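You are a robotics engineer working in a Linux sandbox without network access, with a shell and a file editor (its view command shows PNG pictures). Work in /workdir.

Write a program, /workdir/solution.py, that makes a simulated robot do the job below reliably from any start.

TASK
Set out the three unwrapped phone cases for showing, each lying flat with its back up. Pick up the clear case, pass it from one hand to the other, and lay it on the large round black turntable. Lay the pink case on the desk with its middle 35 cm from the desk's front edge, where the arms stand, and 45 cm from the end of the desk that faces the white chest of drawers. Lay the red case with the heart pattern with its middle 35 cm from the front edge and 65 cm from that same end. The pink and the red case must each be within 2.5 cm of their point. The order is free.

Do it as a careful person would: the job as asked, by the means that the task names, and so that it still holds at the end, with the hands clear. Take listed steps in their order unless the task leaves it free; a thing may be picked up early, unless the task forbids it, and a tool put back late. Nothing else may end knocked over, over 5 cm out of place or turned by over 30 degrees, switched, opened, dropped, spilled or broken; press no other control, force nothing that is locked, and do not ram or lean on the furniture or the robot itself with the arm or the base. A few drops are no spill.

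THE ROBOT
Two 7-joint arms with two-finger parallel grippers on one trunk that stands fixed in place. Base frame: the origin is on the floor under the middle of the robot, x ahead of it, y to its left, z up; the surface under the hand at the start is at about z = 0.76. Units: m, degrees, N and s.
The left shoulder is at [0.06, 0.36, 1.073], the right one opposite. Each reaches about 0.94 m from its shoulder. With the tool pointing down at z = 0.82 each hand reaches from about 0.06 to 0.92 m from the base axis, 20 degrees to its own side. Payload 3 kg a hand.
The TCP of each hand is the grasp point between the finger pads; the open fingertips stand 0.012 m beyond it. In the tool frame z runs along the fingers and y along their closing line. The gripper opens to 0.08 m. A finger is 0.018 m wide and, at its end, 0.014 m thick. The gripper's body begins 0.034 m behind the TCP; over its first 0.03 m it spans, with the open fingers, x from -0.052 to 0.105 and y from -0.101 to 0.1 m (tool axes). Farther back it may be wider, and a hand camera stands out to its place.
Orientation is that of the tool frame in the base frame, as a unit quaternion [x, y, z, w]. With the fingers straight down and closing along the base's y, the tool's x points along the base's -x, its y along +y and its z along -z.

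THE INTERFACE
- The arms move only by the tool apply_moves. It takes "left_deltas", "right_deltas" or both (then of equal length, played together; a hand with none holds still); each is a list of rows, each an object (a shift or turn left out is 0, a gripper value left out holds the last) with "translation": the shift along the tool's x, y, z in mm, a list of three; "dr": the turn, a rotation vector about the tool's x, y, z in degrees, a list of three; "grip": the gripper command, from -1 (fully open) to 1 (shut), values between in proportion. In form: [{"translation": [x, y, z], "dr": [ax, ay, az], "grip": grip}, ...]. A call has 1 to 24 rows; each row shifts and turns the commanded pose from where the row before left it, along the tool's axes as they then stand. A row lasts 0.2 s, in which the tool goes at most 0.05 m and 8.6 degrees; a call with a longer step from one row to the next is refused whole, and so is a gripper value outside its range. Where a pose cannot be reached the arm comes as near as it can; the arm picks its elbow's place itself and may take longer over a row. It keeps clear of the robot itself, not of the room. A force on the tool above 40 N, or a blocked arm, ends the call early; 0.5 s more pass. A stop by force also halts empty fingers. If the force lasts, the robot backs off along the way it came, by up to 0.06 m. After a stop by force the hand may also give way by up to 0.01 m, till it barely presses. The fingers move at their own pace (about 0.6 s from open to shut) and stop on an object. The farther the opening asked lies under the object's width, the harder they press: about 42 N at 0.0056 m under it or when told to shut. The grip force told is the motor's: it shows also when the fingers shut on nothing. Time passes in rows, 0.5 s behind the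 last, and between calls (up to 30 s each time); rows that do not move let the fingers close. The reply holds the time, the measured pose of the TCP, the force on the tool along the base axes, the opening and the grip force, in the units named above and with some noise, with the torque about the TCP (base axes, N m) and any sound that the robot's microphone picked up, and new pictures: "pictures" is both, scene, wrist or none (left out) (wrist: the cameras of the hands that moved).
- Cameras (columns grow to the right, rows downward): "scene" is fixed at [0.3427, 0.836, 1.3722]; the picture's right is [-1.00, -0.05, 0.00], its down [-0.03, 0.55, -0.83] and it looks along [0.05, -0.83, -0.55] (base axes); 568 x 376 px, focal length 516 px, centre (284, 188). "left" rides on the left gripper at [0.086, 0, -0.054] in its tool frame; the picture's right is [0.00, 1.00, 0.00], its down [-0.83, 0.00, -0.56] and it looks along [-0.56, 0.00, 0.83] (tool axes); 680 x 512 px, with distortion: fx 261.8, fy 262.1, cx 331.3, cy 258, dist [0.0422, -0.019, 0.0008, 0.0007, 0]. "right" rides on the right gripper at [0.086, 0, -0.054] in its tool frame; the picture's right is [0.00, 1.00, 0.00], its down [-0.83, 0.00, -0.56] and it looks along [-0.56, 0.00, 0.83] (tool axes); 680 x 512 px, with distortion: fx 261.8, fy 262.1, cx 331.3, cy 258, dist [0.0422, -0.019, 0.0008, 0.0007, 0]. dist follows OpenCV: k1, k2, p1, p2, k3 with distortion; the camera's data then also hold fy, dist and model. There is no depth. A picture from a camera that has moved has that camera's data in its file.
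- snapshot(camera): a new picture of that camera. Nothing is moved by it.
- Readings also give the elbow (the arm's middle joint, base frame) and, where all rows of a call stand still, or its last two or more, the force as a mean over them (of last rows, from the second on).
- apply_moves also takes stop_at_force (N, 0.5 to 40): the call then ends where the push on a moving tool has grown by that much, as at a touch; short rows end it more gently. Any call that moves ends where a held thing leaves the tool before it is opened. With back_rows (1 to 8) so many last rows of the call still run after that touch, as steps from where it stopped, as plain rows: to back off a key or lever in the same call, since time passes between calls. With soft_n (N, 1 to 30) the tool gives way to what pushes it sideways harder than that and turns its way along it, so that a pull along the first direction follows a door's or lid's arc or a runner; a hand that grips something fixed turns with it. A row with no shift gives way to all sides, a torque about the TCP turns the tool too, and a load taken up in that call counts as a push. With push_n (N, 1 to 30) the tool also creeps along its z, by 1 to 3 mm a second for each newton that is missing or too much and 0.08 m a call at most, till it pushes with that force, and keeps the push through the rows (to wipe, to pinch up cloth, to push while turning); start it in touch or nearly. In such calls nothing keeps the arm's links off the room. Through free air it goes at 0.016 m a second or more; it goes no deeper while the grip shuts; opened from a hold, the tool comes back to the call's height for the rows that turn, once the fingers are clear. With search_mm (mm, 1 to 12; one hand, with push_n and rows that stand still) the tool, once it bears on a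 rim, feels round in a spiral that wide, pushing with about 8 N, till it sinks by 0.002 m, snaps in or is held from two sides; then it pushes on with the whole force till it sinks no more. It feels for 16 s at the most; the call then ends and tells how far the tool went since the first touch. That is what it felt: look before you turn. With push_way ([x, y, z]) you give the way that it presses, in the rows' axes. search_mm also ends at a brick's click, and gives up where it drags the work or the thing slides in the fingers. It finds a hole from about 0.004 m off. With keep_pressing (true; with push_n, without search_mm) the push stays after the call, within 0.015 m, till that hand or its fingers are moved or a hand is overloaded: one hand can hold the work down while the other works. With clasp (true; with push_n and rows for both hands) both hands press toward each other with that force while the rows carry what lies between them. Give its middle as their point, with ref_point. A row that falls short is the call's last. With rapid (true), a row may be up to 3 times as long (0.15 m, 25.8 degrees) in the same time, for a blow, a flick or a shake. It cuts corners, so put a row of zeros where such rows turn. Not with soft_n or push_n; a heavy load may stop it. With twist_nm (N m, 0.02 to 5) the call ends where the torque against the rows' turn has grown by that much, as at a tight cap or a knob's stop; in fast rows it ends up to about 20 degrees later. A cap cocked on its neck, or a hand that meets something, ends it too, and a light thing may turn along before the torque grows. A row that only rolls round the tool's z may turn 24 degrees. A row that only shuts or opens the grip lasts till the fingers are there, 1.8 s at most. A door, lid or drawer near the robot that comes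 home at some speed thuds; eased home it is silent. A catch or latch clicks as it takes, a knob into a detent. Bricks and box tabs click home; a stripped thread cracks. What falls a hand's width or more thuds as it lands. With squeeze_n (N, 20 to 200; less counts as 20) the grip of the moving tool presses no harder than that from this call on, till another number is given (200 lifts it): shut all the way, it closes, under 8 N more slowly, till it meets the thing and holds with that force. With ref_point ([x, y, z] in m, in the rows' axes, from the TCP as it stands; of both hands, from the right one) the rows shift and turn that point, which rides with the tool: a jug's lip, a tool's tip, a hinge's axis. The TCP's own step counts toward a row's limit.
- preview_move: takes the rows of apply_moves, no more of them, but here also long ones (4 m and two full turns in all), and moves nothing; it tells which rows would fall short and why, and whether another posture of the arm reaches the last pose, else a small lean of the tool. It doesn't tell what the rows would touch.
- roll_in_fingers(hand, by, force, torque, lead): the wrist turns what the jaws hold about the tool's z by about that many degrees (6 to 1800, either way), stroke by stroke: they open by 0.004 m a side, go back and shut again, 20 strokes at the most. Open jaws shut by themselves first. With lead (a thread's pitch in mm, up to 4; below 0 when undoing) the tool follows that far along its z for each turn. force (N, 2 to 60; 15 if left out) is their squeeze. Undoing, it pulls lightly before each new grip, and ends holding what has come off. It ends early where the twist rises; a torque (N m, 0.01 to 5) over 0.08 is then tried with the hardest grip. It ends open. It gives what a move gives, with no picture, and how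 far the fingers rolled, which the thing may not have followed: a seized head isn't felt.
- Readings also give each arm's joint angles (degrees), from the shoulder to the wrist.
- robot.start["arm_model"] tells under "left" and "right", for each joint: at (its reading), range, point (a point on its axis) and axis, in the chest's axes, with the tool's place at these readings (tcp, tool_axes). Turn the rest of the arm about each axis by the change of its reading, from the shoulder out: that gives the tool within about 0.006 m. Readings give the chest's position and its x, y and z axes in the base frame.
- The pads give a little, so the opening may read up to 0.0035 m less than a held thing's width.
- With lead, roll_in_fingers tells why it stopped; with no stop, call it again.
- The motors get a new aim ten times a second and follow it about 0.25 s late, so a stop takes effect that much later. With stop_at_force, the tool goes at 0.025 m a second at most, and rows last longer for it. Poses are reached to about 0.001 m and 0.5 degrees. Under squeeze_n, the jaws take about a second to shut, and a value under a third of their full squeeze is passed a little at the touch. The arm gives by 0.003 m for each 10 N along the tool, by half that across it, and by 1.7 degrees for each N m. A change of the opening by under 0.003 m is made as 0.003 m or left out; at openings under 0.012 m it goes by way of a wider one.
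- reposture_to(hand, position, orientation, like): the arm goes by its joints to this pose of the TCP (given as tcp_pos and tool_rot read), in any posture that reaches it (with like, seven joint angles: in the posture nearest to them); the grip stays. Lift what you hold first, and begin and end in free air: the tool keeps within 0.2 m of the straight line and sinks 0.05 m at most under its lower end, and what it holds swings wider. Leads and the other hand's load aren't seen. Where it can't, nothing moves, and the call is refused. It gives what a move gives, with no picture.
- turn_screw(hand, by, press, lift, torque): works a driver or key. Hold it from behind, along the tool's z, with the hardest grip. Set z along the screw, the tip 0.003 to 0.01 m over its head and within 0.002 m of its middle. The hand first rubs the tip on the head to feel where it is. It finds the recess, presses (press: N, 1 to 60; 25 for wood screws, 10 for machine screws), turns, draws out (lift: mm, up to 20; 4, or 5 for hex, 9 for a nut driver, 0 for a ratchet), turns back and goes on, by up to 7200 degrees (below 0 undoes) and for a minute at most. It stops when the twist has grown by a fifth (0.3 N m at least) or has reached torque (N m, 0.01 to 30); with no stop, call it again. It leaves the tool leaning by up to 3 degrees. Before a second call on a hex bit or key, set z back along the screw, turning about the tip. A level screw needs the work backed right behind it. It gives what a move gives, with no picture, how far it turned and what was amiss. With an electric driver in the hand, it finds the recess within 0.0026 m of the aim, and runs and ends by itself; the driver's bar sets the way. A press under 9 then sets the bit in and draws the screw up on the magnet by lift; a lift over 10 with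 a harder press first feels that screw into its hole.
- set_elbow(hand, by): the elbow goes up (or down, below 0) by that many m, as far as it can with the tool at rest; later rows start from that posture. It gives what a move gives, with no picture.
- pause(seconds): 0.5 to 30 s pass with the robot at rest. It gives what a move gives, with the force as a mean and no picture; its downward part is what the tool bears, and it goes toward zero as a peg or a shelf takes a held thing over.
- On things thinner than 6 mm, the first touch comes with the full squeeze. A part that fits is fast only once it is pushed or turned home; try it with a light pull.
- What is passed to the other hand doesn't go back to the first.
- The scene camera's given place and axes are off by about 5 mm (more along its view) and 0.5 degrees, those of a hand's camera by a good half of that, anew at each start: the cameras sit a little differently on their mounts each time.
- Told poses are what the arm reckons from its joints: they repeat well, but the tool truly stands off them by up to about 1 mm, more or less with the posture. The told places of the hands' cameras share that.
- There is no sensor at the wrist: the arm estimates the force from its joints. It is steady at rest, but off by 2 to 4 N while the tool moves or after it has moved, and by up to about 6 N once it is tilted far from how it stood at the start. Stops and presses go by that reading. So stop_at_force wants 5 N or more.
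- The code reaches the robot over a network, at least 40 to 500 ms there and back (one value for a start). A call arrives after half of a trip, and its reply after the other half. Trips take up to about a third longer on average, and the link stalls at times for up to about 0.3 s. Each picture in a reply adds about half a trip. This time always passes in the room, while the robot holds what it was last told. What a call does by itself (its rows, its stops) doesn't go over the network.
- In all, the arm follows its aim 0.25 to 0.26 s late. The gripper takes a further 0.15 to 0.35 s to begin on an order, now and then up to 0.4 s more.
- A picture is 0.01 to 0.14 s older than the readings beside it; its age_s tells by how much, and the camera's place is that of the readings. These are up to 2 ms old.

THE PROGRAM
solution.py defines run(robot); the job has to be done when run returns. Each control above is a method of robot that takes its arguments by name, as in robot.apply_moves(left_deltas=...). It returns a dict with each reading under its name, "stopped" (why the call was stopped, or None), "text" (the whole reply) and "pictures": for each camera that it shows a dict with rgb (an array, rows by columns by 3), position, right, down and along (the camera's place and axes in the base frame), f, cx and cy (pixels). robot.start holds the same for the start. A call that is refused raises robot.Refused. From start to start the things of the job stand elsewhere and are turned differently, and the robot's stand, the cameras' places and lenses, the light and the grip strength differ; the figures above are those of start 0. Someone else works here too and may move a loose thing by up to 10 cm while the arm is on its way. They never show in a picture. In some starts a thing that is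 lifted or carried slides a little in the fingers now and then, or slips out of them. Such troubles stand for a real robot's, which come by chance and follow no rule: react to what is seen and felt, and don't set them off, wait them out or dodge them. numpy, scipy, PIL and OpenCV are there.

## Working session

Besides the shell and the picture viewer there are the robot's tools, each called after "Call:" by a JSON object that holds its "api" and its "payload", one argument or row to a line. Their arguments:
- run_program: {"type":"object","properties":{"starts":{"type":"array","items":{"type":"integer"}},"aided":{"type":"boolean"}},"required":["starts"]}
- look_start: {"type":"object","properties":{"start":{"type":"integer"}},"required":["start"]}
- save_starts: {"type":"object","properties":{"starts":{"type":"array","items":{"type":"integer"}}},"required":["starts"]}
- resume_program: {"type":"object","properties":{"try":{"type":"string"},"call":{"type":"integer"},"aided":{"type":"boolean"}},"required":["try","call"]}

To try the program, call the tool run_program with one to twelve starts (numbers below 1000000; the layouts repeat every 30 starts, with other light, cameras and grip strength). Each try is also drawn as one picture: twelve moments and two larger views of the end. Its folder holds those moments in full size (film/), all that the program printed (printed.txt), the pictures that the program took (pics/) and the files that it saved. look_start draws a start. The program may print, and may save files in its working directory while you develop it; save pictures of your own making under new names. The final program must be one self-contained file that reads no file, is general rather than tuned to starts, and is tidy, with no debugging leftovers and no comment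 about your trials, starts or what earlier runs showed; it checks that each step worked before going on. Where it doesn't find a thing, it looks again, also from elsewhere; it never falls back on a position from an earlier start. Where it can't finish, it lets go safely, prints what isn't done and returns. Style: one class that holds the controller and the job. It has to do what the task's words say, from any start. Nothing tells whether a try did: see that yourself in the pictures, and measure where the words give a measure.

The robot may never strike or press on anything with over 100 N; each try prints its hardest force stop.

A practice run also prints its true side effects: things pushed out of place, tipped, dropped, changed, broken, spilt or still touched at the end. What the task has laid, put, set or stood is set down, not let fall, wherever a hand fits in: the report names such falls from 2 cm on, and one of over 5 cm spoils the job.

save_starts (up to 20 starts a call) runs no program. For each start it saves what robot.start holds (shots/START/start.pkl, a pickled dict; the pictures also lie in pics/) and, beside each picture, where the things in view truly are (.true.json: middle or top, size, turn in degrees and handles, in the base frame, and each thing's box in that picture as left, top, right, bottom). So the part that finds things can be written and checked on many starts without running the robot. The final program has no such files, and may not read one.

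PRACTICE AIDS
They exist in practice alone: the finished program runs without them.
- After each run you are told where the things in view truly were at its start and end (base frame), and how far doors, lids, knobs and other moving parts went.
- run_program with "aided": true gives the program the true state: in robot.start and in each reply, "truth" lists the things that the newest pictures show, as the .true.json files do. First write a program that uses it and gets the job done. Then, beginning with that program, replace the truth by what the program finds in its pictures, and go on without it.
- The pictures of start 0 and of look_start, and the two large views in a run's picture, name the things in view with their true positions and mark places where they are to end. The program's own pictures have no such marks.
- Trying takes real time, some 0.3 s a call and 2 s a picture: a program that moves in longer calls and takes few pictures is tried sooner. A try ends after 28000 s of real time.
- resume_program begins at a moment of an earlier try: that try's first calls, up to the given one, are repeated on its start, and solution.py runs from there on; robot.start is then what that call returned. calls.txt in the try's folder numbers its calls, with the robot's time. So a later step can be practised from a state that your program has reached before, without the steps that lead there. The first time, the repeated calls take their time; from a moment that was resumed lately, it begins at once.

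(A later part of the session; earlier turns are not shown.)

Call:
{"api": "run_program", "payload": {
  "starts": [1042,1043,1044,1045,1046,1047,1048,1049]
}}

```text
start 1042: the program ran to its end; ended at 169 s after 102 calls; force stops 0; side effects: none; picture: runs/035_start1042/film.png
truly, at the start (base frame, m): clear argyle phone case middle [0.347, 0.07, 0.766], turned 167.0 degrees; turntable top [0.76, -0.195, 0.799], turned -90.0 degrees; pink argyle phone case middle [0.377, -0.095, 0.766], turned -90.0 degrees; right side of the desk top [0.59, -0.05, 0.76], turned -90.0 degrees; red heart phone case middle [0.334, 0.233, 0.766], turned -90.0 degrees; desk middle [0.571, 0.45, 0.38], turned -90.0 degrees; red flower phone case middle [0.716, 0.308, 0.767], turned -84.0 degrees; red flower case bag middle [0.713, 0.307, 0.767]; microfibre cloth middle [0.544, -0.252, 0.761], its own corners [[0.468, -0.186, 0.761], [0.479, -0.324, 0.761], [0.616, -0.317, 0.761], [0.605, -0.18, 0.761]], 100% lying open; volume up key middle [0.493, 0.441, 0.764], slid to -0.0 (shut 0.0, open 0.001); volume down key middle [0.481, 0.441, 0.764], slid to -0.0 (shut 0.0, open 0.001); turntable power key middle [0.682, -0.195, 0.776], slid to -0.0 (shut 0.0, open 0.002); spray pump middle [0.525, -0.435, 0.891], slid to -0.0 (shut 0.0, open 0.006); printer 7 key middle [0.666, -0.358, 0.813], slid to -0.0 (shut 0.0, open 0.002); printer 4 key middle [0.691, -0.358, 0.813], slid to -0.0 (shut 0.0, open 0.002); turntable platter middle [0.76, -0.195, 0.796], turned to -0.0 degrees (shut 0.0, open 360.0)
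truly, at the end (base frame, m): clear argyle phone case middle [0.748, -0.193, 0.805], turned -49.0 degrees; turntable top [0.76, -0.195, 0.799], turned -90.0 degrees; pink argyle phone case middle [0.537, -0.048, 0.766], turned -90.0 degrees; right side of the desk top [0.59, -0.05, 0.76], turned -90.0 degrees; red heart phone case middle [0.537, 0.152, 0.766], turned -90.0 degrees; desk middle [0.571, 0.45, 0.38], turned -90.0 degrees; spray pump middle [0.525, -0.435, 0.891], slid to -0.0 (shut 0.0, open 0.006); screen cleaner spray middle [0.525, -0.435, 0.819], turned -90.0 degrees; printer 9 key middle [0.666, -0.414, 0.813], slid to -0.0 (shut 0.0, open 0.002); printer print key middle [0.666, -0.442, 0.813], slid to -0.0 (shut 0.0, open 0.002); printer 8 key middle [0.666, -0.386, 0.813], slid to -0.0 (shut 0.0, open 0.002); printer 7 key middle [0.666, -0.358, 0.813], slid to -0.0 (shut 0.0, open 0.002); printer 6 key middle [0.691, -0.414, 0.813], slid to -0.0 (shut 0.0, open 0.002); printer 0 key middle [0.691, -0.442, 0.813], slid to -0.0 (shut 0.0, open 0.002); printer 5 key middle [0.691, -0.386, 0.813], slid to -0.0 (shut 0.0, open 0.002); printer 4 key middle [0.691, -0.358, 0.813], slid to -0.0 (shut 0.0, open 0.002)
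truly, parts that move: volume up key slides from 0 (shut) to 1 (open) mm: -0 at the start, -0 to -0 on the way, -0 at the end; volume down key slides from 0 (shut) to 1 (open) mm: -0 at the start, -0 to -0 on the way, -0 at the end; turntable power key slides from 0 (shut) to 2 (open) mm: -0 at the start, -0 to -0 on the way, -0 at the end; spray pump slides from 0 (shut) to 6 (open) mm: -0 at the start, -0 to -0 on the way, -0 at the end; printer 7 key slides from 0 (shut) to 2 (open) mm: -0 at the start, -0 to -0 on the way, -0 at the end; printer 4 key slides from 0 (shut) to 2 (open) mm: -0 at the start, -0 to -0 on the way, -0 at the end; turntable platter turns from 0 (shut) to 360 (open) degrees: -0 at the start, -0.1 to 0.4 on the way, 0.4 at the end; printer 8 key slides from 0 (shut) to 2 (open) mm: -0 at the start, -0 to -0 on the way, -0 at the end
All three cases are set out.

start 1043: the program ran to its end; ended at 210 s after 115 calls; force stops 0; side effects: none; picture: runs/035_start1043/film.png
truly, at the start (base frame, m): clear argyle phone case middle [0.288, -0.03, 0.766], turned -90.0 degrees; turntable top [0.76, -0.195, 0.799], turned -90.0 degrees; pink argyle phone case middle [0.274, -0.151, 0.766], turned -90.0 degrees; right side of the desk top [0.59, -0.05, 0.76], turned -90.0 degrees; red heart phone case middle [0.242, 0.168, 0.766], turned -90.0 degrees; desk middle [0.571, 0.45, 0.38], turned -90.0 degrees; printer 7 key middle [0.666, -0.358, 0.813], slid to -0.0 (shut 0.0, open 0.002); printer 4 key middle [0.691, -0.358, 0.813], slid to -0.0 (shut 0.0, open 0.002); printer 1 key middle [0.716, -0.358, 0.813], slid to -0.0 (shut 0.0, open 0.002); spray pump middle [0.525, -0.435, 0.891], slid to -0.0 (shut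 0.0, open 0.006); printer 8 key middle [0.666, -0.386, 0.813], slid to -0.0 (shut 0.0, open 0.002); printer 5 key middle [0.691, -0.386, 0.813], slid to -0.0 (shut 0.0, open 0.002); printer 2 key middle [0.716, -0.386, 0.813], slid to -0.0 (shut 0.0, open 0.002); printer 9 key middle [0.666, -0.414, 0.813], slid to -0.0 (shut 0.0, open 0.002); printer 6 key middle [0.691, -0.414, 0.813], slid to -0.0 (shut 0.0, open 0.002); turntable power key middle [0.682, -0.195, 0.776], slid to -0.0 (shut 0.0, open 0.002)
truly, at the end (base frame, m): clear argyle phone case middle [0.749, -0.197, 0.805], turned -51.0 degrees; turntable top [0.76, -0.195, 0.799], turned -90.0 degrees; pink argyle phone case middle [0.538, -0.05, 0.766], turned -90.0 degrees; right side of the desk top [0.59, -0.05, 0.76], turned -90.0 degrees; red heart phone case middle [0.539, 0.152, 0.766], turned -90.0 degrees; desk middle [0.571, 0.45, 0.38], turned -90.0 degrees; spray pump middle [0.525, -0.435, 0.891], slid to -0.0 (shut 0.0, open 0.006); screen cleaner spray middle [0.525, -0.435, 0.819], turned -90.0 degrees; printer 9 key middle [0.666, -0.414, 0.813], slid to -0.0 (shut 0.0, open 0.002); printer print key middle [0.666, -0.442, 0.813], slid to -0.0 (shut 0.0, open 0.002); printer 8 key middle [0.666, -0.386, 0.813], slid to -0.0 (shut 0.0, open 0.002); printer 7 key middle [0.666, -0.358, 0.813], slid to -0.0 (shut 0.0, open 0.002); printer 6 key middle [0.691, -0.414, 0.813], slid to -0.0 (shut 0.0, open 0.002); printer 0 key middle [0.691, -0.442, 0.813], slid to -0.0 (shut 0.0, open 0.002); printer 5 key middle [0.691, -0.386, 0.813], slid to -0.0 (shut 0.0, open 0.002); printer 4 key middle [0.691, -0.358, 0.813], slid to -0.0 (shut 0.0, open 0.002)
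truly, parts that move: printer 7 key slides from 0 (shut) to 2 (open) mm: -0 at the start, -0 to -0 on the way, -0 at the end; printer 4 key slides from 0 (shut) to 2 (open) mm: -0 at the start, -0 to -0 on the way, -0 at the end; printer 1 key slides from 0 (shut) to 2 (open) mm: -0 at the start, -0 to -0 on the way, -0 at the end; spray pump slides from 0 (shut) to 6 (open) mm: -0 at the start, -0 to -0 on the way, -0 at the end; printer 8 key slides from 0 (shut) to 2 (open) mm: -0 at the start, -0 to -0 on the way, -0 at the end; printer 5 key slides from 0 (shut) to 2 (open) mm: -0 at the start, -0 to -0 on the way, -0 at the end; printer 2 key slides from 0 (shut) to 2 (open) mm: -0 at the start, -0 to -0 on the way, -0 at the end; printer 9 key slides from 0 (shut) to 2 (open) mm: -0 at the start, -0 to -0 on the way, -0 at the end
The pink case: it is no longer under the finger.
All three cases are set out.

start 1044: the program ran to its end; ended at 180 s after 102 calls; force stops 0; side effects: none; picture: runs/035_start1044/film.png
truly, at the start (base frame, m): clear argyle phone case middle [0.378, 0.085, 0.766], turned 97.0 degrees; turntable top [0.76, -0.145, 0.799], turned -90.0 degrees; pink argyle phone case middle [0.323, -0.103, 0.766], turned -90.0 degrees; right side of the desk top [0.59, 0.0, 0.76], turned -90.0 degrees; red heart phone case middle [0.389, 0.226, 0.766], turned -90.0 degrees; desk middle [0.57, 0.5, 0.38], turned -90.0 degrees; volume up key middle [0.493, 0.471, 0.764], slid to -0.0 (shut 0.0, open 0.001); volume down key middle [0.481, 0.471, 0.764], slid to -0.0 (shut 0.0, open 0.001); red flower phone case middle [0.715, 0.358, 0.767], turned -84.0 degrees; red flower case bag middle [0.713, 0.358, 0.767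]; turntable platter middle [0.76, -0.145, 0.796], turned to -0.0 degrees (shut 0.0, open 360.0); phone middle [0.45, 0.512, 0.765], turned -90.0 degrees; printer 7 key middle [0.666, -0.308, 0.813], slid to -0.0 (shut 0.0, open 0.002); printer 4 key middle [0.691, -0.308, 0.813], slid to -0.0 (shut 0.0, open 0.002); black dragon phone case middle [0.726, 0.473, 0.767], turned -87.0 degrees; display turntable middle [0.76, -0.145, 0.775], turned -90.0 degrees
truly, at the end (base frame, m): clear argyle phone case middle [0.75, -0.145, 0.805], turned -50.0 degrees; turntable top [0.76, -0.145, 0.799], turned -91.0 degrees; pink argyle phone case middle [0.538, 0.003, 0.766], turned -90.0 degrees; right side of the desk top [0.59, 0.0, 0.76], turned -90.0 degrees; red heart phone case middle [0.536, 0.205, 0.766], turned -90.0 degrees; desk middle [0.57, 0.5, 0.38], turned -90.0 degrees; spray pump middle [0.525, -0.385, 0.891], slid to -0.0 (shut 0.0, open 0.006); screen cleaner spray middle [0.525, -0.385, 0.819], turned -90.0 degrees; printer print key middle [0.666, -0.392, 0.813], slid to -0.0 (shut 0.0, open 0.002); printer 9 key middle [0.666, -0.364, 0.813], slid to -0.0 (shut 0.0, open 0.002); printer 8 key middle [0.666, -0.336, 0.813], slid to -0.0 (shut 0.0, open 0.002); printer 0 key middle [0.691, -0.392, 0.813], slid to -0.0 (shut 0.0, open 0.002); printer 6 key middle [0.691, -0.364, 0.813], slid to -0.0 (shut 0.0, open 0.002); printer 7 key middle [0.666, -0.308, 0.813], slid to -0.0 (shut 0.0, open 0.002); printer 5 key middle [0.691, -0.336, 0.813], slid to -0.0 (shut 0.0, open 0.002); printer clear key middle [0.716, -0.392, 0.813], slid to -0.0 (shut 0.0, open 0.002)
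truly, parts that move: volume up key slides from 0 (shut) to 1 (open) mm: -0 at the start, -0 to -0 on the way, -0 at the end; volume down key slides from 0 (shut) to 1 (open) mm: -0 at the start, -0 to -0 on the way, -0 at the end; turntable platter turns from 0 (shut) to 360 (open) degrees: -0 at the start, -0.9 to -0 on the way, -0.9 at the end; printer 7 key slides from 0 (shut) to 2 (open) mm: -0 at the start, -0 to -0 on the way, -0 at the end; printer 4 key slides from 0 (shut) to 2 (open) mm: -0 at the start, -0 to -0 on the way, -0 at the end; printer 1 key slides from 0 (shut) to 2 (open) mm: -0 at the start, -0 to -0 on the way, -0 at the end; printer 8 key slides from 0 (shut) to 2 (open) mm: -0 at the start, -0 to -0 on the way, -0 at the end; printer 5 key slides from 0 (shut) to 2 (open) mm: -0 at the start, -0 to -0 on the way, -0 at the end
All three cases are set out.

start 1045: the program ran to its end; ended at 198 s after 118 calls; force stops 0; side effects: none; picture: runs/035_start1045/film.png
truly, at the start (base frame, m): clear argyle phone case middle [0.253, -0.08, 0.766], turned -90.0 degrees; turntable top [0.76, -0.245, 0.799], turned -90.0 degrees; pink argyle phone case middle [0.28, -0.315, 0.766], turned -90.0 degrees; right side of the desk top [0.59, -0.1, 0.76], turned -90.0 degrees; red heart phone case middle [0.307, 0.035, 0.766], turned -90.0 degrees; desk middle [0.57, 0.4, 0.38], turned -90.0 degrees; spray pump middle [0.525, -0.485, 0.891], slid to -0.0 (shut 0.0, open 0.006); screen cleaner spray middle [0.525, -0.485, 0.819], turned -90.0 degrees; microfibre cloth middle [0.544, -0.302, 0.761], its own corners [[0.468, -0.236, 0.761], [0.479, -0.373, 0.761], [0.616, -0.367, 0.761], [0.605, -0.23, 0.761]],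 100% lying open; printer 7 key middle [0.666, -0.408, 0.813], slid to -0.0 (shut 0.0, open 0.002); red flower phone case middle [0.715, 0.258, 0.767], turned -84.0 degrees; red flower case bag middle [0.713, 0.258, 0.767]; printer 8 key middle [0.666, -0.436, 0.813], slid to -0.0 (shut 0.0, open 0.002); printer 4 key middle [0.691, -0.408, 0.813], slid to -0.0 (shut 0.0, open 0.002); printer 9 key middle [0.666, -0.464, 0.813], slid to -0.0 (shut 0.0, open 0.002); printer 5 key middle [0.691, -0.436, 0.813], slid to -0.0 (shut 0.0, open 0.002)
truly, at the end (base frame, m): clear argyle phone case middle [0.749, -0.248, 0.805], turned -49.0 degrees; turntable top [0.76, -0.245, 0.799], turned -90.0 degrees; pink argyle phone case middle [0.539, -0.1, 0.766], turned -90.0 degrees; right side of the desk top [0.59, -0.1, 0.76], turned -90.0 degrees; red heart phone case middle [0.539, 0.098, 0.766], turned -90.0 degrees; desk middle [0.57, 0.4, 0.38], turned -90.0 degrees; spray pump middle [0.525, -0.485, 0.891], slid to -0.0 (shut 0.0, open 0.006); screen cleaner spray middle [0.525, -0.485, 0.819], turned -90.0 degrees; printer 7 key middle [0.666, -0.408, 0.813], slid to -0.0 (shut 0.0, open 0.002); printer 8 key middle [0.666, -0.436, 0.813], slid to -0.0 (shut 0.0, open 0.002); printer 9 key middle [0.666, -0.464, 0.813], slid to -0.0 (shut 0.0, open 0.002); printer print key middle [0.666, -0.492, 0.813], slid to -0.0 (shut 0.0, open 0.002); printer 4 key middle [0.691, -0.408, 0.813], slid to -0.0 (shut 0.0, open 0.002); printer 5 key middle [0.691, -0.436, 0.813], slid to -0.0 (shut 0.0, open 0.002); printer 6 key middle [0.691, -0.464, 0.813], slid to -0.0 (shut 0.0, open 0.002); printer 0 key middle [0.691, -0.492, 0.813], slid to -0.0 (shut 0.0, open 0.002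)
truly, parts that move: spray pump slides from 0 (shut) to 6 (open) mm: -0 at the start, -0 to -0 on the way, -0 at the end; printer 7 key slides from 0 (shut) to 2 (open) mm: -0 at the start, -0 to -0 on the way, -0 at the end; printer 8 key slides from 0 (shut) to 2 (open) mm: -0 at the start, -0 to -0 on the way, -0 at the end; printer 4 key slides from 0 (shut) to 2 (open) mm: -0 at the start, -0 to -0 on the way, -0 at the end; printer 9 key slides from 0 (shut) to 2 (open) mm: -0 at the start, -0 to -0 on the way, -0 at the end; printer 5 key slides from 0 (shut) to 2 (open) mm: -0 at the start, -0 to -0 on the way, -0 at the end; printer 1 key slides from 0 (shut) to 2 (open) mm: -0 at the start, -0 to -0 on the way, -0 at the end; printer 6 key slides from 0 (shut) to 2 (open) mm: -0 at the start, -0 to -0 on the way, -0 at the end
The red case: the finger did not go into its hole.
All three cases are set out.

start 1046: the program ran to its end; ended at 213 s after 121 calls; force stops 0; side effects: none; picture: runs/035_start1046/film.png
truly, at the start (base frame, m): clear argyle phone case middle [0.347, 0.16, 0.766], turned -78.0 degrees; turntable top [0.81, -0.195, 0.799], turned -90.0 degrees; pink argyle phone case middle [0.369, 0.006, 0.766], turned -90.0 degrees; right side of the desk top [0.64, -0.05, 0.76], turned -90.0 degrees; red heart phone case middle [0.33, 0.29, 0.766], turned -90.0 degrees; desk middle [0.621, 0.45, 0.38], turned -90.0 degrees; microfibre cloth middle [0.594, -0.252, 0.761], its own corners [[0.518, -0.186, 0.761], [0.529, -0.324, 0.761], [0.666, -0.317, 0.761], [0.655, -0.18, 0.761]], 100% lying open; volume down key middle [0.531, 0.548, 0.764], slid to -0.0 (shut 0.0, open 0.001); volume up key middle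 [0.543, 0.548, 0.764], slid to -0.0 (shut 0.0, open 0.001); turntable power key middle [0.732, -0.195, 0.776], slid to -0.0 (shut 0.0, open 0.002); spray pump middle [0.575, -0.435, 0.891], slid to -0.0 (shut 0.0, open 0.006); red flower phone case middle [0.766, 0.308, 0.767], turned -84.0 degrees; red flower case bag middle [0.763, 0.307, 0.767]; phone middle [0.5, 0.589, 0.765], turned -90.0 degrees; printer 7 key middle [0.716, -0.358, 0.813], slid to -0.0 (shut 0.0, open 0.002); black dragon phone case middle [0.776, 0.423, 0.767], turned -87.0 degrees
truly, at the end (base frame, m): clear argyle phone case middle [0.797, -0.195, 0.805], turned -49.0 degrees; turntable top [0.81, -0.195, 0.799], turned -90.0 degrees; pink argyle phone case middle [0.583, -0.051, 0.766], turned -90.0 degrees; right side of the desk top [0.64, -0.05, 0.76], turned -90.0 degrees; red heart phone case middle [0.584, 0.15, 0.766], turned -90.0 degrees; desk middle [0.621, 0.45, 0.38], turned -90.0 degrees; spray pump middle [0.575, -0.435, 0.891], slid to -0.0 (shut 0.0, open 0.006); screen cleaner spray middle [0.575, -0.435, 0.819], turned -90.0 degrees; printer 9 key middle [0.716, -0.414, 0.813], slid to -0.0 (shut 0.0, open 0.002); printer print key middle [0.716, -0.442, 0.813], slid to -0.0 (shut 0.0, open 0.002); printer 8 key middle [0.716, -0.386, 0.813], slid to -0.0 (shut 0.0, open 0.002); printer 7 key middle [0.716, -0.358, 0.813], slid to -0.0 (shut 0.0, open 0.002); printer 6 key middle [0.741, -0.414, 0.813], slid to -0.0 (shut 0.0, open 0.002); printer 0 key middle [0.741, -0.442, 0.813], slid to -0.0 (shut 0.0, open 0.002); printer 5 key middle [0.741, -0.386, 0.813], slid to -0.0 (shut 0.0, open 0.002); printer 4 key middle [0.741, -0.358, 0.813], slid to -0.0 (shut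 0.0, open 0.002)
truly, parts that move: volume down key slides from 0 (shut) to 1 (open) mm: -0 at the start, -0 to -0 on the way, -0 at the end; volume up key slides from 0 (shut) to 1 (open) mm: -0 at the start, -0 to -0 on the way, -0 at the end; turntable power key slides from 0 (shut) to 2 (open) mm: -0 at the start, -0 to -0 on the way, -0 at the end; spray pump slides from 0 (shut) to 6 (open) mm: -0 at the start, -0 to -0 on the way, -0 at the end; printer 7 key slides from 0 (shut) to 2 (open) mm: -0 at the start, -0 to -0 on the way, -0 at the end; turntable platter turns from 0 (shut) to 360 (open) degrees: -0 at the start, -0 to -0 on the way, -0 at the end; printer 4 key slides from 0 (shut) to 2 (open) mm: -0 at the start, -0 to -0 on the way, -0 at the end; printer 8 key slides from 0 (shut) to 2 (open) mm: -0 at the start, -0 to -0 on the way, -0 at the end
The clear case: the finger did not go into its hole.
All three cases are set out.

start 1047: the program ran to its end; ended at 174 s after 103 calls; force stops 0; side effects: none; picture: runs/035_start1047/film.png
truly, at the start (base frame, m): clear argyle phone case middle [0.265, -0.036, 0.766], turned 71.0 degrees; turntable top [0.76, -0.195, 0.799], turned -90.0 degrees; pink argyle phone case middle [0.321, -0.178, 0.766], turned -90.0 degrees; right side of the desk top [0.59, -0.05, 0.76], turned -90.0 degrees; red heart phone case middle [0.261, 0.176, 0.766], turned -90.0 degrees; desk middle [0.57, 0.45, 0.38], turned -90.0 degrees; red flower phone case middle [0.715, 0.308, 0.767], turned -84.0 degrees; red flower case bag middle [0.713, 0.308, 0.767]; microfibre cloth middle [0.544, -0.252, 0.761], its own corners [[0.468, -0.186, 0.761], [0.479, -0.323, 0.761], [0.616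, -0.317, 0.761], [0.605, -0.18, 0.761]], 100% lying open; spray pump middle [0.525, -0.435, 0.891], slid to -0.0 (shut 0.0, open 0.006); turntable power key middle [0.682, -0.195, 0.776], slid to -0.0 (shut 0.0, open 0.002); black dragon phone case middle [0.726, 0.423, 0.767], turned -87.0 degrees; black dragon case bag middle [0.724, 0.423, 0.766]; printer 7 key middle [0.666, -0.358, 0.813], slid to -0.0 (shut 0.0, open 0.002); screen cleaner spray middle [0.525, -0.435, 0.819], turned -90.0 degrees; empty case bag middle [0.869, 0.257, 0.76]
truly, at the end (base frame, m): clear argyle phone case middle [0.751, -0.196, 0.805], turned -49.0 degrees; turntable top [0.76, -0.195, 0.799], turned -90.0 degrees; pink argyle phone case middle [0.539, -0.047, 0.766], turned -91.0 degrees; right side of the desk top [0.59, -0.05, 0.76], turned -90.0 degrees; red heart phone case middle [0.541, 0.15, 0.766], turned -90.0 degrees; desk middle [0.57, 0.45, 0.38], turned -90.0 degrees; spray pump middle [0.525, -0.435, 0.891], slid to -0.0 (shut 0.0, open 0.006); screen cleaner spray middle [0.525, -0.435, 0.819], turned -90.0 degrees; printer 9 key middle [0.666, -0.414, 0.813], slid to -0.0 (shut 0.0, open 0.002); printer print key middle [0.666, -0.442, 0.813], slid to -0.0 (shut 0.0, open 0.002); printer 8 key middle [0.666, -0.386, 0.813], slid to -0.0 (shut 0.0, open 0.002); printer 7 key middle [0.666, -0.358, 0.813], slid to -0.0 (shut 0.0, open 0.002); printer 6 key middle [0.691, -0.414, 0.813], slid to -0.0 (shut 0.0, open 0.002); printer 0 key middle [0.691, -0.442, 0.813], slid to -0.0 (shut 0.0, open 0.002); printer 5 key middle [0.691, -0.386, 0.813], slid to -0.0 (shut 0.0, open 0.002); printer 4 key middle [0.691, -0.358, 0.813], slid to -0.0 (shut 0.0, open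 0.002)
truly, parts that move: spray pump slides from 0 (shut) to 6 (open) mm: -0 at the start, -0 to -0 on the way, -0 at the end; turntable power key slides from 0 (shut) to 2 (open) mm: -0 at the start, -0 to -0 on the way, -0 at the end; printer 7 key slides from 0 (shut) to 2 (open) mm: -0 at the start, -0 to -0 on the way, -0 at the end; printer 4 key slides from 0 (shut) to 2 (open) mm: -0 at the start, -0 to -0 on the way, -0 at the end; printer 8 key slides from 0 (shut) to 2 (open) mm: -0 at the start, -0 to -0 on the way, -0 at the end; printer 5 key slides from 0 (shut) to 2 (open) mm: -0 at the start, -0 to -0 on the way, -0 at the end; turntable platter turns from 0 (shut) to 360 (open) degrees: -0 at the start, -0.1 to 0.1 on the way, -0.1 at the end; printer 1 key slides from 0 (shut) to 2 (open) mm: -0 at the start, -0 to -0 on the way, -0 at the end
All three cases are set out.

start 1048: the program ran to its end; ended at 173 s after 104 calls; force stops 0; side effects: none; picture: runs/035_start1048/film.png
truly, at the start (base frame, m): clear argyle phone case middle [0.29, 0.027, 0.766], turned -176.0 degrees; turntable top [0.76, -0.195, 0.799], turned -90.0 degrees; pink argyle phone case middle [0.247, -0.136, 0.766], turned -90.0 degrees; right side of the desk top [0.59, -0.05, 0.76], turned -90.0 degrees; red heart phone case middle [0.254, 0.2, 0.766], turned -90.0 degrees; desk middle [0.571, 0.45, 0.38], turned -90.0 degrees; microfibre cloth middle [0.544, -0.252, 0.761], its own corners [[0.468, -0.186, 0.761], [0.479, -0.324, 0.761], [0.616, -0.317, 0.761], [0.605, -0.18, 0.761]], 100% lying open; printer 7 key middle [0.666, -0.358, 0.813], slid to -0.0 (shut 0.0, open 0.002); turntable power key middle [0.682, -0.195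, 0.776], slid to -0.0 (shut 0.0, open 0.002); printer 4 key middle [0.691, -0.358, 0.813], slid to -0.0 (shut 0.0, open 0.002); printer 8 key middle [0.666, -0.386, 0.813], slid to -0.0 (shut 0.0, open 0.002); printer 1 key middle [0.716, -0.358, 0.813], slid to -0.0 (shut 0.0, open 0.002); printer 5 key middle [0.691, -0.386, 0.813], slid to -0.0 (shut 0.0, open 0.002); printer 9 key middle [0.666, -0.414, 0.813], slid to -0.0 (shut 0.0, open 0.002); screen cleaner spray middle [0.525, -0.435, 0.819], turned -90.0 degrees; turntable platter middle [0.76, -0.195, 0.796], turned to -0.0 degrees (shut 0.0, open 360.0)
truly, at the end (base frame, m): clear argyle phone case middle [0.746, -0.195, 0.805], turned -50.0 degrees; turntable top [0.76, -0.195, 0.799], turned -90.0 degrees; pink argyle phone case middle [0.536, -0.052, 0.766], turned -90.0 degrees; right side of the desk top [0.59, -0.05, 0.76], turned -90.0 degrees; red heart phone case middle [0.536, 0.151, 0.766], turned -90.0 degrees; desk middle [0.571, 0.45, 0.38], turned -90.0 degrees; spray pump middle [0.525, -0.435, 0.891], slid to -0.0 (shut 0.0, open 0.006); screen cleaner spray middle [0.525, -0.435, 0.819], turned -90.0 degrees; printer 9 key middle [0.666, -0.414, 0.813], slid to -0.0 (shut 0.0, open 0.002); printer print key middle [0.666, -0.442, 0.813], slid to -0.0 (shut 0.0, open 0.002); printer 8 key middle [0.666, -0.386, 0.813], slid to -0.0 (shut 0.0, open 0.002); printer 7 key middle [0.666, -0.358, 0.813], slid to -0.0 (shut 0.0, open 0.002); printer 6 key middle [0.691, -0.414, 0.813], slid to -0.0 (shut 0.0, open 0.002); printer 0 key middle [0.691, -0.442, 0.813], slid to -0.0 (shut 0.0, open 0.002); printer 5 key middle [0.691, -0.386, 0.813], slid to -0.0 (shut 0.0, open 0.002);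 printer 4 key middle [0.691, -0.358, 0.813], slid to -0.0 (shut 0.0, open 0.002)
truly, parts that move: printer 7 key slides from 0 (shut) to 2 (open) mm: -0 at the start, -0 to -0 on the way, -0 at the end; turntable power key slides from 0 (shut) to 2 (open) mm: -0 at the start, -0 to -0 on the way, -0 at the end; printer 4 key slides from 0 (shut) to 2 (open) mm: -0 at the start, -0 to -0 on the way, -0 at the end; printer 8 key slides from 0 (shut) to 2 (open) mm: -0 at the start, -0 to -0 on the way, -0 at the end; printer 1 key slides from 0 (shut) to 2 (open) mm: -0 at the start, -0 to -0 on the way, -0 at the end; printer 5 key slides from 0 (shut) to 2 (open) mm: -0 at the start, -0 to -0 on the way, -0 at the end; printer 9 key slides from 0 (shut) to 2 (open) mm: -0 at the start, -0 to -0 on the way, -0 at the end; turntable platter turns from 0 (shut) to 360 (open) degrees: -0 at the start, -0 to -0 on the way, -0 at the end
All three cases are set out.

start 1049: the program ran to its end; ended at 191 s after 115 calls; force stops 0; side effects: none; picture: runs/035_start1049/film.png
truly, at the start (base frame, m): clear argyle phone case middle [0.301, -0.03, 0.766], turned -90.0 degrees; turntable top [0.81, -0.195, 0.799], turned -90.0 degrees; pink argyle phone case middle [0.318, -0.133, 0.766], turned -90.0 degrees; right side of the desk top [0.64, -0.05, 0.76], turned -90.0 degrees; red heart phone case middle [0.315, 0.183, 0.766], turned -90.0 degrees; desk middle [0.621, 0.45, 0.38], turned -90.0 degrees; microfibre cloth middle [0.594, -0.252, 0.761], its own corners [[0.518, -0.186, 0.761], [0.529, -0.323, 0.761], [0.666, -0.317, 0.761], [0.655, -0.18, 0.761]], 100% lying open; spray pump middle [0.575, -0.435, 0.891], slid to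 -0.0 (shut 0.0, open 0.006); volume down key middle [0.452, 0.359, 0.764], slid to -0.0 (shut 0.0, open 0.001); turntable power key middle [0.732, -0.195, 0.776], slid to -0.0 (shut 0.0, open 0.002); screen cleaner spray middle [0.575, -0.435, 0.819], turned -90.0 degrees; printer 7 key middle [0.716, -0.358, 0.813], slid to -0.0 (shut 0.0, open 0.002); phone middle [0.421, 0.4, 0.765], turned -90.0 degrees; printer 8 key middle [0.716, -0.386, 0.813], slid to -0.0 (shut 0.0, open 0.002); printer 4 key middle [0.741, -0.358, 0.813], slid to -0.0 (shut 0.0, open 0.002); red flower phone case middle [0.765, 0.308, 0.767], turned -84.0 degrees
truly, at the end (base frame, m): clear argyle phone case middle [0.799, -0.194, 0.805], turned -50.0 degrees; turntable top [0.81, -0.195, 0.799], turned -90.0 degrees; pink argyle phone case middle [0.588, -0.045, 0.766], turned -90.0 degrees; right side of the desk top [0.64, -0.05, 0.76], turned -90.0 degrees; red heart phone case middle [0.589, 0.153, 0.766], turned -90.0 degrees; desk middle [0.621, 0.45, 0.38], turned -90.0 degrees; spray pump middle [0.575, -0.435, 0.891], slid to -0.0 (shut 0.0, open 0.006); screen cleaner spray middle [0.575, -0.435, 0.819], turned -90.0 degrees; phone middle [0.421, 0.4, 0.765], turned -90.0 degrees; printer 9 key middle [0.716, -0.414, 0.813], slid to -0.0 (shut 0.0, open 0.002); printer print key middle [0.716, -0.442, 0.813], slid to -0.0 (shut 0.0, open 0.002); printer 8 key middle [0.716, -0.386, 0.813], slid to -0.0 (shut 0.0, open 0.002); printer 7 key middle [0.716, -0.358, 0.813], slid to -0.0 (shut 0.0, open 0.002); printer 6 key middle [0.741, -0.414, 0.813], slid to -0.0 (shut 0.0, open 0.002); printer 0 key middle [0.741, -0.442, 0.813], slid to -0.0 (shut 0.0, open 0.002); printer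 5 key middle [0.741, -0.386, 0.813], slid to -0.0 (shut 0.0, open 0.002)
truly, parts that move: spray pump slides from 0 (shut) to 6 (open) mm: -0 at the start, -0 to -0 on the way, -0 at the end; volume down key slides from 0 (shut) to 1 (open) mm: -0 at the start, -0 to -0 on the way, -0 at the end; turntable power key slides from 0 (shut) to 2 (open) mm: -0 at the start, -0 to -0 on the way, -0 at the end; printer 7 key slides from 0 (shut) to 2 (open) mm: -0 at the start, -0 to -0 on the way, -0 at the end; printer 8 key slides from 0 (shut) to 2 (open) mm: -0 at the start, -0 to -0 on the way, -0 at the end; printer 4 key slides from 0 (shut) to 2 (open) mm: -0 at the start, -0 to -0 on the way, -0 at the end; printer 5 key slides from 0 (shut) to 2 (open) mm: -0 at the start, -0 to -0 on the way, -0 at the end; printer 9 key slides from 0 (shut) to 2 (open) mm: -0 at the start, -0 to -0 on the way, -0 at the end
The clear case: it is no longer under the finger.
All three cases are set out.
```

```bash
cd /workdir/dev && cat mk.sh && ls && cat summ.py | head -60
```

```text
mk(){ python3 - "${1:-/workdir/dev/wrap.py}" <<'F'
import sys
a=open('/workdir/dev/final.py').read(); a=a[:a.index('def run(robot):')]
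open('/workdir/solution.py','w').write(a+open(sys.argv[1]).read())
F
}
mkf(){ mk; printf "FAULT='$1'\nONLY=${2:-True}\n" >> /workdir/solution.py; cat /workdir/dev/fault.py >> /workdir/solution.py; }
mkc(){ mk; cat /workdir/dev/$1 >> /workdir/solution.py; }
a.txt
aided.py
aided2.py
aided3.py
b.pkl
b.txt
collect.py
data.py
e1.py
e2.py
e3.py
e4.py
e5.py
e6.py
e7.py
e8.py
fault.py
final.py
final_a.py
k1.py
k2.py
kin.py
lib.py
lib2.py
m_scene0.png
m_scene1.png
m_scene2.png
mk.sh
mont.py
o.png
offs.pkl
padfit.py
steps.npy
stub.py
summ.py
t1.py
t10.py
t11.py
t12.py
t13.py
t14.py
t15.py
t2.py
t3.py
t4.py
t5.py
t6.py
t7.py
t8.py
t9.py
v1.py
v2.py
v3.py
v4.py
v5.py
v6.py
v7.py
vis.py
wrap.py
x1.py
x2.py
x3.py
y1.py
y2.py
import sys,glob,re,pickle,numpy as np
for r in sorted(glob.glob(f'/workdir/runs/{sys.argv[1]}_start*')):
    L=open(r+'/log.txt').read().split('\n')
    hov=[re.search(r'\[([\d. ]+)\]',L[i+1][6:]).group(1).split()[-1] for i,l in enumerate(L[:-1]) if ' pick ' in l and 'search' in L[i+1]]
    near=[l.split()[2] for l in L if ' near ' in l]
    stops=[l.split('|')[-1].strip() for l in L if ' stop ' in l]
    print(r.split('/')[-1],'hover',' '.join(hov),'| near',' '.join(near),'| w',' '.join(l.split()[4][3:] for l in L if 'jaws' in l and l.split()[3] in('0.0118','0.0')),'| stops',len(stops),[s for s in stops if s!='grip_bridge'])
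```

```bash
cd /workdir/dev && cat wrap.py && . ./mk.sh && mk && tail -3 /workdir/solution.py
```

```text
import pickle,traceback
TN={'pink':'pink argyle phone case','red':'red heart phone case','clear':'clear argyle phone case','tt':'turntable','desk':'desk'}
class Dev(CaseDisplay):
    def __init__(s,robot):
        super().__init__(robot); s.shots=[]; s.T={}; s.maxf=0; s.name=None
    def log(s,*a):
        open('log.txt','a').write(' '.join(str(x) for x in (f"[{s.state['clock']:.0f}]",)+a)+'\n')
    def q(s,h): return np.round(s.state[h+'_joint angles']).astype(int).tolist()
    def apply(s,h,rows,**o):
        st=super().apply(h,rows,**o)
        if st: s.log(' stop',h,np.round(s.pose(h)[0],4),s.state[h+'_ft_force'],st[:90],'|',sys._getframe(2).f_code.co_name)
        return st
    def look(s,h):
        v=super().look(h); tag=sys._getframe(1).f_code.co_name+' '+str(s.name)
        tr=s.state.get('truth') or []
        for t in tr: s.T[t['name']]=t
        s.shots.append(dict(tag=tag,cam=h,pic=dict(s.state['pictures'][h]),truth=tr,tool=s.pose(h),width=s.opening(h),mount=s.mount[h]))
        t=next((t for t in tr if t['name']==TN.get(s.name)),None)
        s.log('look',len(s.shots)-1,tag,h,t and (t['centre'],t['yaw']+90,t['tilt']))
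        return v
    def fit(s,*a,**k):
        r=super().fit(*a,**k)
        if sys._getframe(1).f_code.co_name=='pick': s.log(' near',round(r[1],2),np.round(distance(r[0],a[2]),4))
        else: s.fits.append(r[1])
        return r
    def search(s,v,look,*a,**k):
        s.fits=[]; r=super().search(v,look,*a,**k)
        s.log(' search',look,np.round(sorted(s.fits)[-2:],2),r and (np.round(r[0],4),round(bearing(r[1][:,0]),1)))
        return r
    def measure_turntable(s,v):
        r=super().measure_turntable(v); s.log(' tt',r,np.round(s.turntable,4) if r else '',s.T.get('turntable',{}).get('top')); return r
    def approach(s,*a):
        r=super().approach(*a); s.log('approach',r,r and s.q(r[0])); return r
    def jaws(s,h,w):
        r=super().jaws(h,w); s.log(' jaws',h,w,r,s.state[h+'_grasp_force'],'z',round(s.pose(h)[0][2],4)); return r
    def check_hold(s,h):
        s.log(' hold',h,s.opening(h),s.state[h+'_grasp_force']); super().check_hold(h)
    def set_out(s,n):
        s.name=n; return super().set_out(n)
    def is_done(s,n):
        s.name=n; return super().is_done(n)
    def let_go(s):
        s.log('let_go',repr(sys.exc_info()[1])[:150]); super().let_go()
import sys
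def run(robot):
    j=Dev(robot)
    try: j.run()
    finally: pickle.dump(j.shots,open('shots.pkl','wb'))
    j=Dev(robot)
    try: j.run()
    finally: pickle.dump(j.shots,open('shots.pkl','wb'))
```

Call:
{"api": "run_program", "payload": {
  "starts": [1030,1032],
  "aided": true
}}

```text
start 1030: the program ran to its end; ended at 186 s after 103 calls; force stops 0; side effects: none; picture: runs/036_start1030/film.png
truly, at the start (base frame, m): clear argyle phone case middle [0.258, -0.042, 0.766], turned 16.0 degrees; turntable top [0.76, -0.195, 0.799], turned -90.0 degrees; pink argyle phone case middle [0.252, -0.236, 0.766], turned -90.0 degrees; right side of the desk top [0.59, -0.05, 0.76], turned -90.0 degrees; red heart phone case middle [0.268, 0.114, 0.766], turned -90.0 degrees; desk middle [0.57, 0.45, 0.38], turned -90.0 degrees; spray pump middle [0.525, -0.435, 0.891], slid to -0.0 (shut 0.0, open 0.006); screen cleaner spray middle [0.525, -0.435, 0.819], turned -90.0 degrees; printer 7 key middle [0.666, -0.358, 0.813], slid to -0.0 (shut 0.0, open 0.002); printer 8 key middle [0.666, -0.386, 0.813], slid to -0.0 (shut 0.0, open 0.002); printer 9 key middle [0.666, -0.414, 0.813], slid to -0.0 (shut 0.0, open 0.002); printer 4 key middle [0.691, -0.358, 0.813], slid to -0.0 (shut 0.0, open 0.002); printer 5 key middle [0.691, -0.386, 0.813], slid to -0.0 (shut 0.0, open 0.002); printer print key middle [0.666, -0.442, 0.813], slid to -0.0 (shut 0.0, open 0.002); printer 6 key middle [0.691, -0.414, 0.813], slid to -0.0 (shut 0.0, open 0.002); printer 1 key middle [0.716, -0.358, 0.813], slid to -0.0 (shut 0.0, open 0.002)
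truly, at the end (base frame, m): clear argyle phone case middle [0.746, -0.197, 0.805], turned -51.0 degrees; turntable top [0.76, -0.195, 0.799], turned -89.0 degrees; pink argyle phone case middle [0.537, -0.054, 0.766], turned -90.0 degrees; right side of the desk top [0.59, -0.05, 0.76], turned -90.0 degrees; red heart phone case middle [0.537, 0.149, 0.766], turned -90.0 degrees; desk middle [0.57, 0.45, 0.38], turned -90.0 degrees; spray pump middle [0.525, -0.435, 0.891], slid to -0.0 (shut 0.0, open 0.006); screen cleaner spray middle [0.525, -0.435, 0.819], turned -90.0 degrees; printer 9 key middle [0.666, -0.414, 0.813], slid to -0.0 (shut 0.0, open 0.002); printer print key middle [0.666, -0.442, 0.813], slid to -0.0 (shut 0.0, open 0.002); printer 8 key middle [0.666, -0.386, 0.813], slid to -0.0 (shut 0.0, open 0.002); printer 7 key middle [0.666, -0.358, 0.813], slid to -0.0 (shut 0.0, open 0.002); printer 6 key middle [0.691, -0.414, 0.813], slid to -0.0 (shut 0.0, open 0.002); printer 0 key middle [0.691, -0.442, 0.813], slid to -0.0 (shut 0.0, open 0.002); printer 5 key middle [0.691, -0.386, 0.813], slid to -0.0 (shut 0.0, open 0.002); printer 4 key middle [0.691, -0.358, 0.813], slid to -0.0 (shut 0.0, open 0.002)
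truly, parts that move: spray pump slides from 0 (shut) to 6 (open) mm: -0 at the start, -0 to -0 on the way, -0 at the end; printer 7 key slides from 0 (shut) to 2 (open) mm: -0 at the start, -0 to -0 on the way, -0 at the end; printer 8 key slides from 0 (shut) to 2 (open) mm: -0 at the start, -0 to -0 on the way, -0 at the end; printer 9 key slides from 0 (shut) to 2 (open) mm: -0 at the start, -0 to -0 on the way, -0 at the end; printer 4 key slides from 0 (shut) to 2 (open) mm: -0 at the start, -0 to -0 on the way, -0 at the end; printer 5 key slides from 0 (shut) to 2 (open) mm: -0 at the start, -0 to -0 on the way, -0 at the end; printer print key slides from 0 (shut) to 2 (open) mm: -0 at the start, -0 to -0 on the way, -0 at the end; printer 6 key slides from 0 (shut) to 2 (open) mm: -0 at the start, -0 to -0 on the way, -0 at the end
All three cases are set out.

start 1032: the program ran to its end; ended at 231 s after 113 calls; force stops 0; side effects: none; picture: runs/036_start1032/film.png
truly, at the start (base frame, m): clear argyle phone case middle [0.323, 0.028, 0.766], turned 11.0 degrees; turntable top [0.76, -0.245, 0.799], turned -90.0 degrees; pink argyle phone case middle [0.304, -0.125, 0.766], turned -90.0 degrees; right side of the desk top [0.59, -0.1, 0.76], turned -90.0 degrees; red heart phone case middle [0.311, 0.224, 0.766], turned -90.0 degrees; desk middle [0.57, 0.4, 0.38], turned -90.0 degrees; microfibre cloth middle [0.544, -0.302, 0.761], its own corners [[0.468, -0.236, 0.761], [0.479, -0.373, 0.761], [0.616, -0.367, 0.761], [0.605, -0.23, 0.761]], 100% lying open; spray pump middle [0.525, -0.485, 0.891], slid to -0.0 (shut 0.0, open 0.006); turntable power key middle [0.682, -0.245, 0.776], slid to -0.0 (shut 0.0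, open 0.002); red flower phone case middle [0.715, 0.258, 0.767], turned -84.0 degrees; red flower case bag middle [0.713, 0.258, 0.767]; printer 7 key middle [0.666, -0.408, 0.813], slid to -0.0 (shut 0.0, open 0.002); printer 4 key middle [0.691, -0.408, 0.813], slid to -0.0 (shut 0.0, open 0.002); screen cleaner spray middle [0.525, -0.485, 0.819], turned -90.0 degrees; printer 8 key middle [0.666, -0.436, 0.813], slid to -0.0 (shut 0.0, open 0.002); turntable platter middle [0.76, -0.245, 0.796], turned to -0.0 degrees (shut 0.0, open 360.0)
truly, at the end (base frame, m): clear argyle phone case middle [0.749, -0.244, 0.805], turned -50.0 degrees; turntable top [0.76, -0.245, 0.799], turned -90.0 degrees; pink argyle phone case middle [0.54, -0.099, 0.766], turned -90.0 degrees; right side of the desk top [0.59, -0.1, 0.76], turned -90.0 degrees; red heart phone case middle [0.539, 0.101, 0.766], turned -90.0 degrees; desk middle [0.57, 0.4, 0.38], turned -90.0 degrees; spray pump middle [0.525, -0.485, 0.891], slid to -0.0 (shut 0.0, open 0.006); screen cleaner spray middle [0.525, -0.485, 0.819], turned -90.0 degrees; printer 7 key middle [0.666, -0.408, 0.813], slid to -0.0 (shut 0.0, open 0.002); printer 8 key middle [0.666, -0.436, 0.813], slid to -0.0 (shut 0.0, open 0.002); printer 9 key middle [0.666, -0.464, 0.813], slid to -0.0 (shut 0.0, open 0.002); printer print key middle [0.666, -0.492, 0.813], slid to -0.0 (shut 0.0, open 0.002); printer 4 key middle [0.691, -0.408, 0.813], slid to -0.0 (shut 0.0, open 0.002); printer 5 key middle [0.691, -0.436, 0.813], slid to -0.0 (shut 0.0, open 0.002); printer 6 key middle [0.691, -0.464, 0.813], slid to -0.0 (shut 0.0, open 0.002); printer 0 key middle [0.691, -0.492, 0.813], slid to -0.0 (shut 0.0, open 0.002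)
truly, parts that move: spray pump slides from 0 (shut) to 6 (open) mm: -0 at the start, -0 to -0 on the way, -0 at the end; turntable power key slides from 0 (shut) to 2 (open) mm: -0 at the start, -0 to -0 on the way, -0 at the end; printer 7 key slides from 0 (shut) to 2 (open) mm: -0 at the start, -0 to -0 on the way, -0 at the end; printer 4 key slides from 0 (shut) to 2 (open) mm: -0 at the start, -0 to -0 on the way, -0 at the end; printer 8 key slides from 0 (shut) to 2 (open) mm: -0 at the start, -0 to -0 on the way, -0 at the end; turntable platter turns from 0 (shut) to 360 (open) degrees: -0 at the start, -0 to 0.1 on the way, 0.1 at the end; volume up key slides from 0 (shut) to 1 (open) mm: -0 at the start, -0 to -0 on the way, -0 at the end; volume down key slides from 0 (shut) to 1 (open) mm: -0 at the start, -0 to -0 on the way, -0 at the end
The pink case: it is no longer under the finger.
All three cases are set out.
```

```bash
cd /workdir && cp dev/final.py solution.py && cmp solution.py runs/035_start1049/solution.py && echo "restored, same as the tested file"; python3 dev/summ.py 036; grep -h "jaws.*0.0118" runs/036_start10*/log.txt; grep -n -B8 -A8 "no longer" runs/036_start1032/log.txt | cut -c1-170
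```

```text
restored, same as the tested file
036_start1030 hover 0.92 1. 0.92 | near 0.83 0.92 0.89 | w 137 107 137 137 | stops 3 []
036_start1032 hover 0.89 0.99 1. 0.98 | near 0.75 0.16 0.89 0.86 | w 136 11 136 136 | stops 3 []
[40]  jaws left 0.0118 0.0137 19.7 z 0.7747
[110]  jaws left 0.0118 0.0137 17.4 z 0.7743
[148]  jaws right 0.0118 0.0137 18.8 z 0.775
[43]  jaws left 0.0118 0.0136 19.9 z 0.7749
[146]  jaws right 0.0118 0.0136 20.7 z 0.7747
[186]  jaws right 0.0118 0.0136 20.5 z 0.7747
28-[94]  tt True [ 0.7607 -0.2449  0.799 ] [0.76, -0.245, 0.799]
29-[94]  search clear on black [0.42 0.83] (array([ 0.7502, -0.2455,  0.799 ]), np.float64(41.9))
30-[101] approach ('left', -1) [55, 14, 2, 117, -1, 49, -32]
31-[103]  jaws left 0.022 0.0224 0.2 z 0.9642
32-[106] look 7 pick pink left ([0.304, -0.125, 0.766], 0.0, 0)
33-[106]  search pink [0.39 0.99] (array([ 0.304 , -0.1247,  0.76  ]), np.float64(0.3))
34-[110] look 8 pick pink left ([0.376, -0.169, 0.766], 0.0, 0)
35-[110]  near 0.16 [0.0207 8.248 ]
36:[110] let_go RuntimeError('it is no longer under the finger')
37-[122] look 9 look_from pink right ([0.376, -0.169, 0.766], 0.0, 0)
38-[122]  search pink [0.4 1. ] (array([ 0.3764, -0.1687,  0.76  ]), np.float64(0.4))
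39-[126] approach ('right', 1) [26, -10, 0, 148, 0, 42, -65]
40-[128]  jaws right 0.022 0.0218 0.1 z 0.9644
41-[130] look 10 pick pink right ([0.376, -0.169, 0.766], 0.0, 0)
42-[130]  search pink [0.43 1.  ] (array([ 0.3765, -0.1684,  0.76  ]), np.float64(-0.1))
43-[135] look 11 pick pink right ([0.376, -0.169, 0.766], 0.0, 0)
44-[135]  near 0.89 [0.0003 0.024 ]
```

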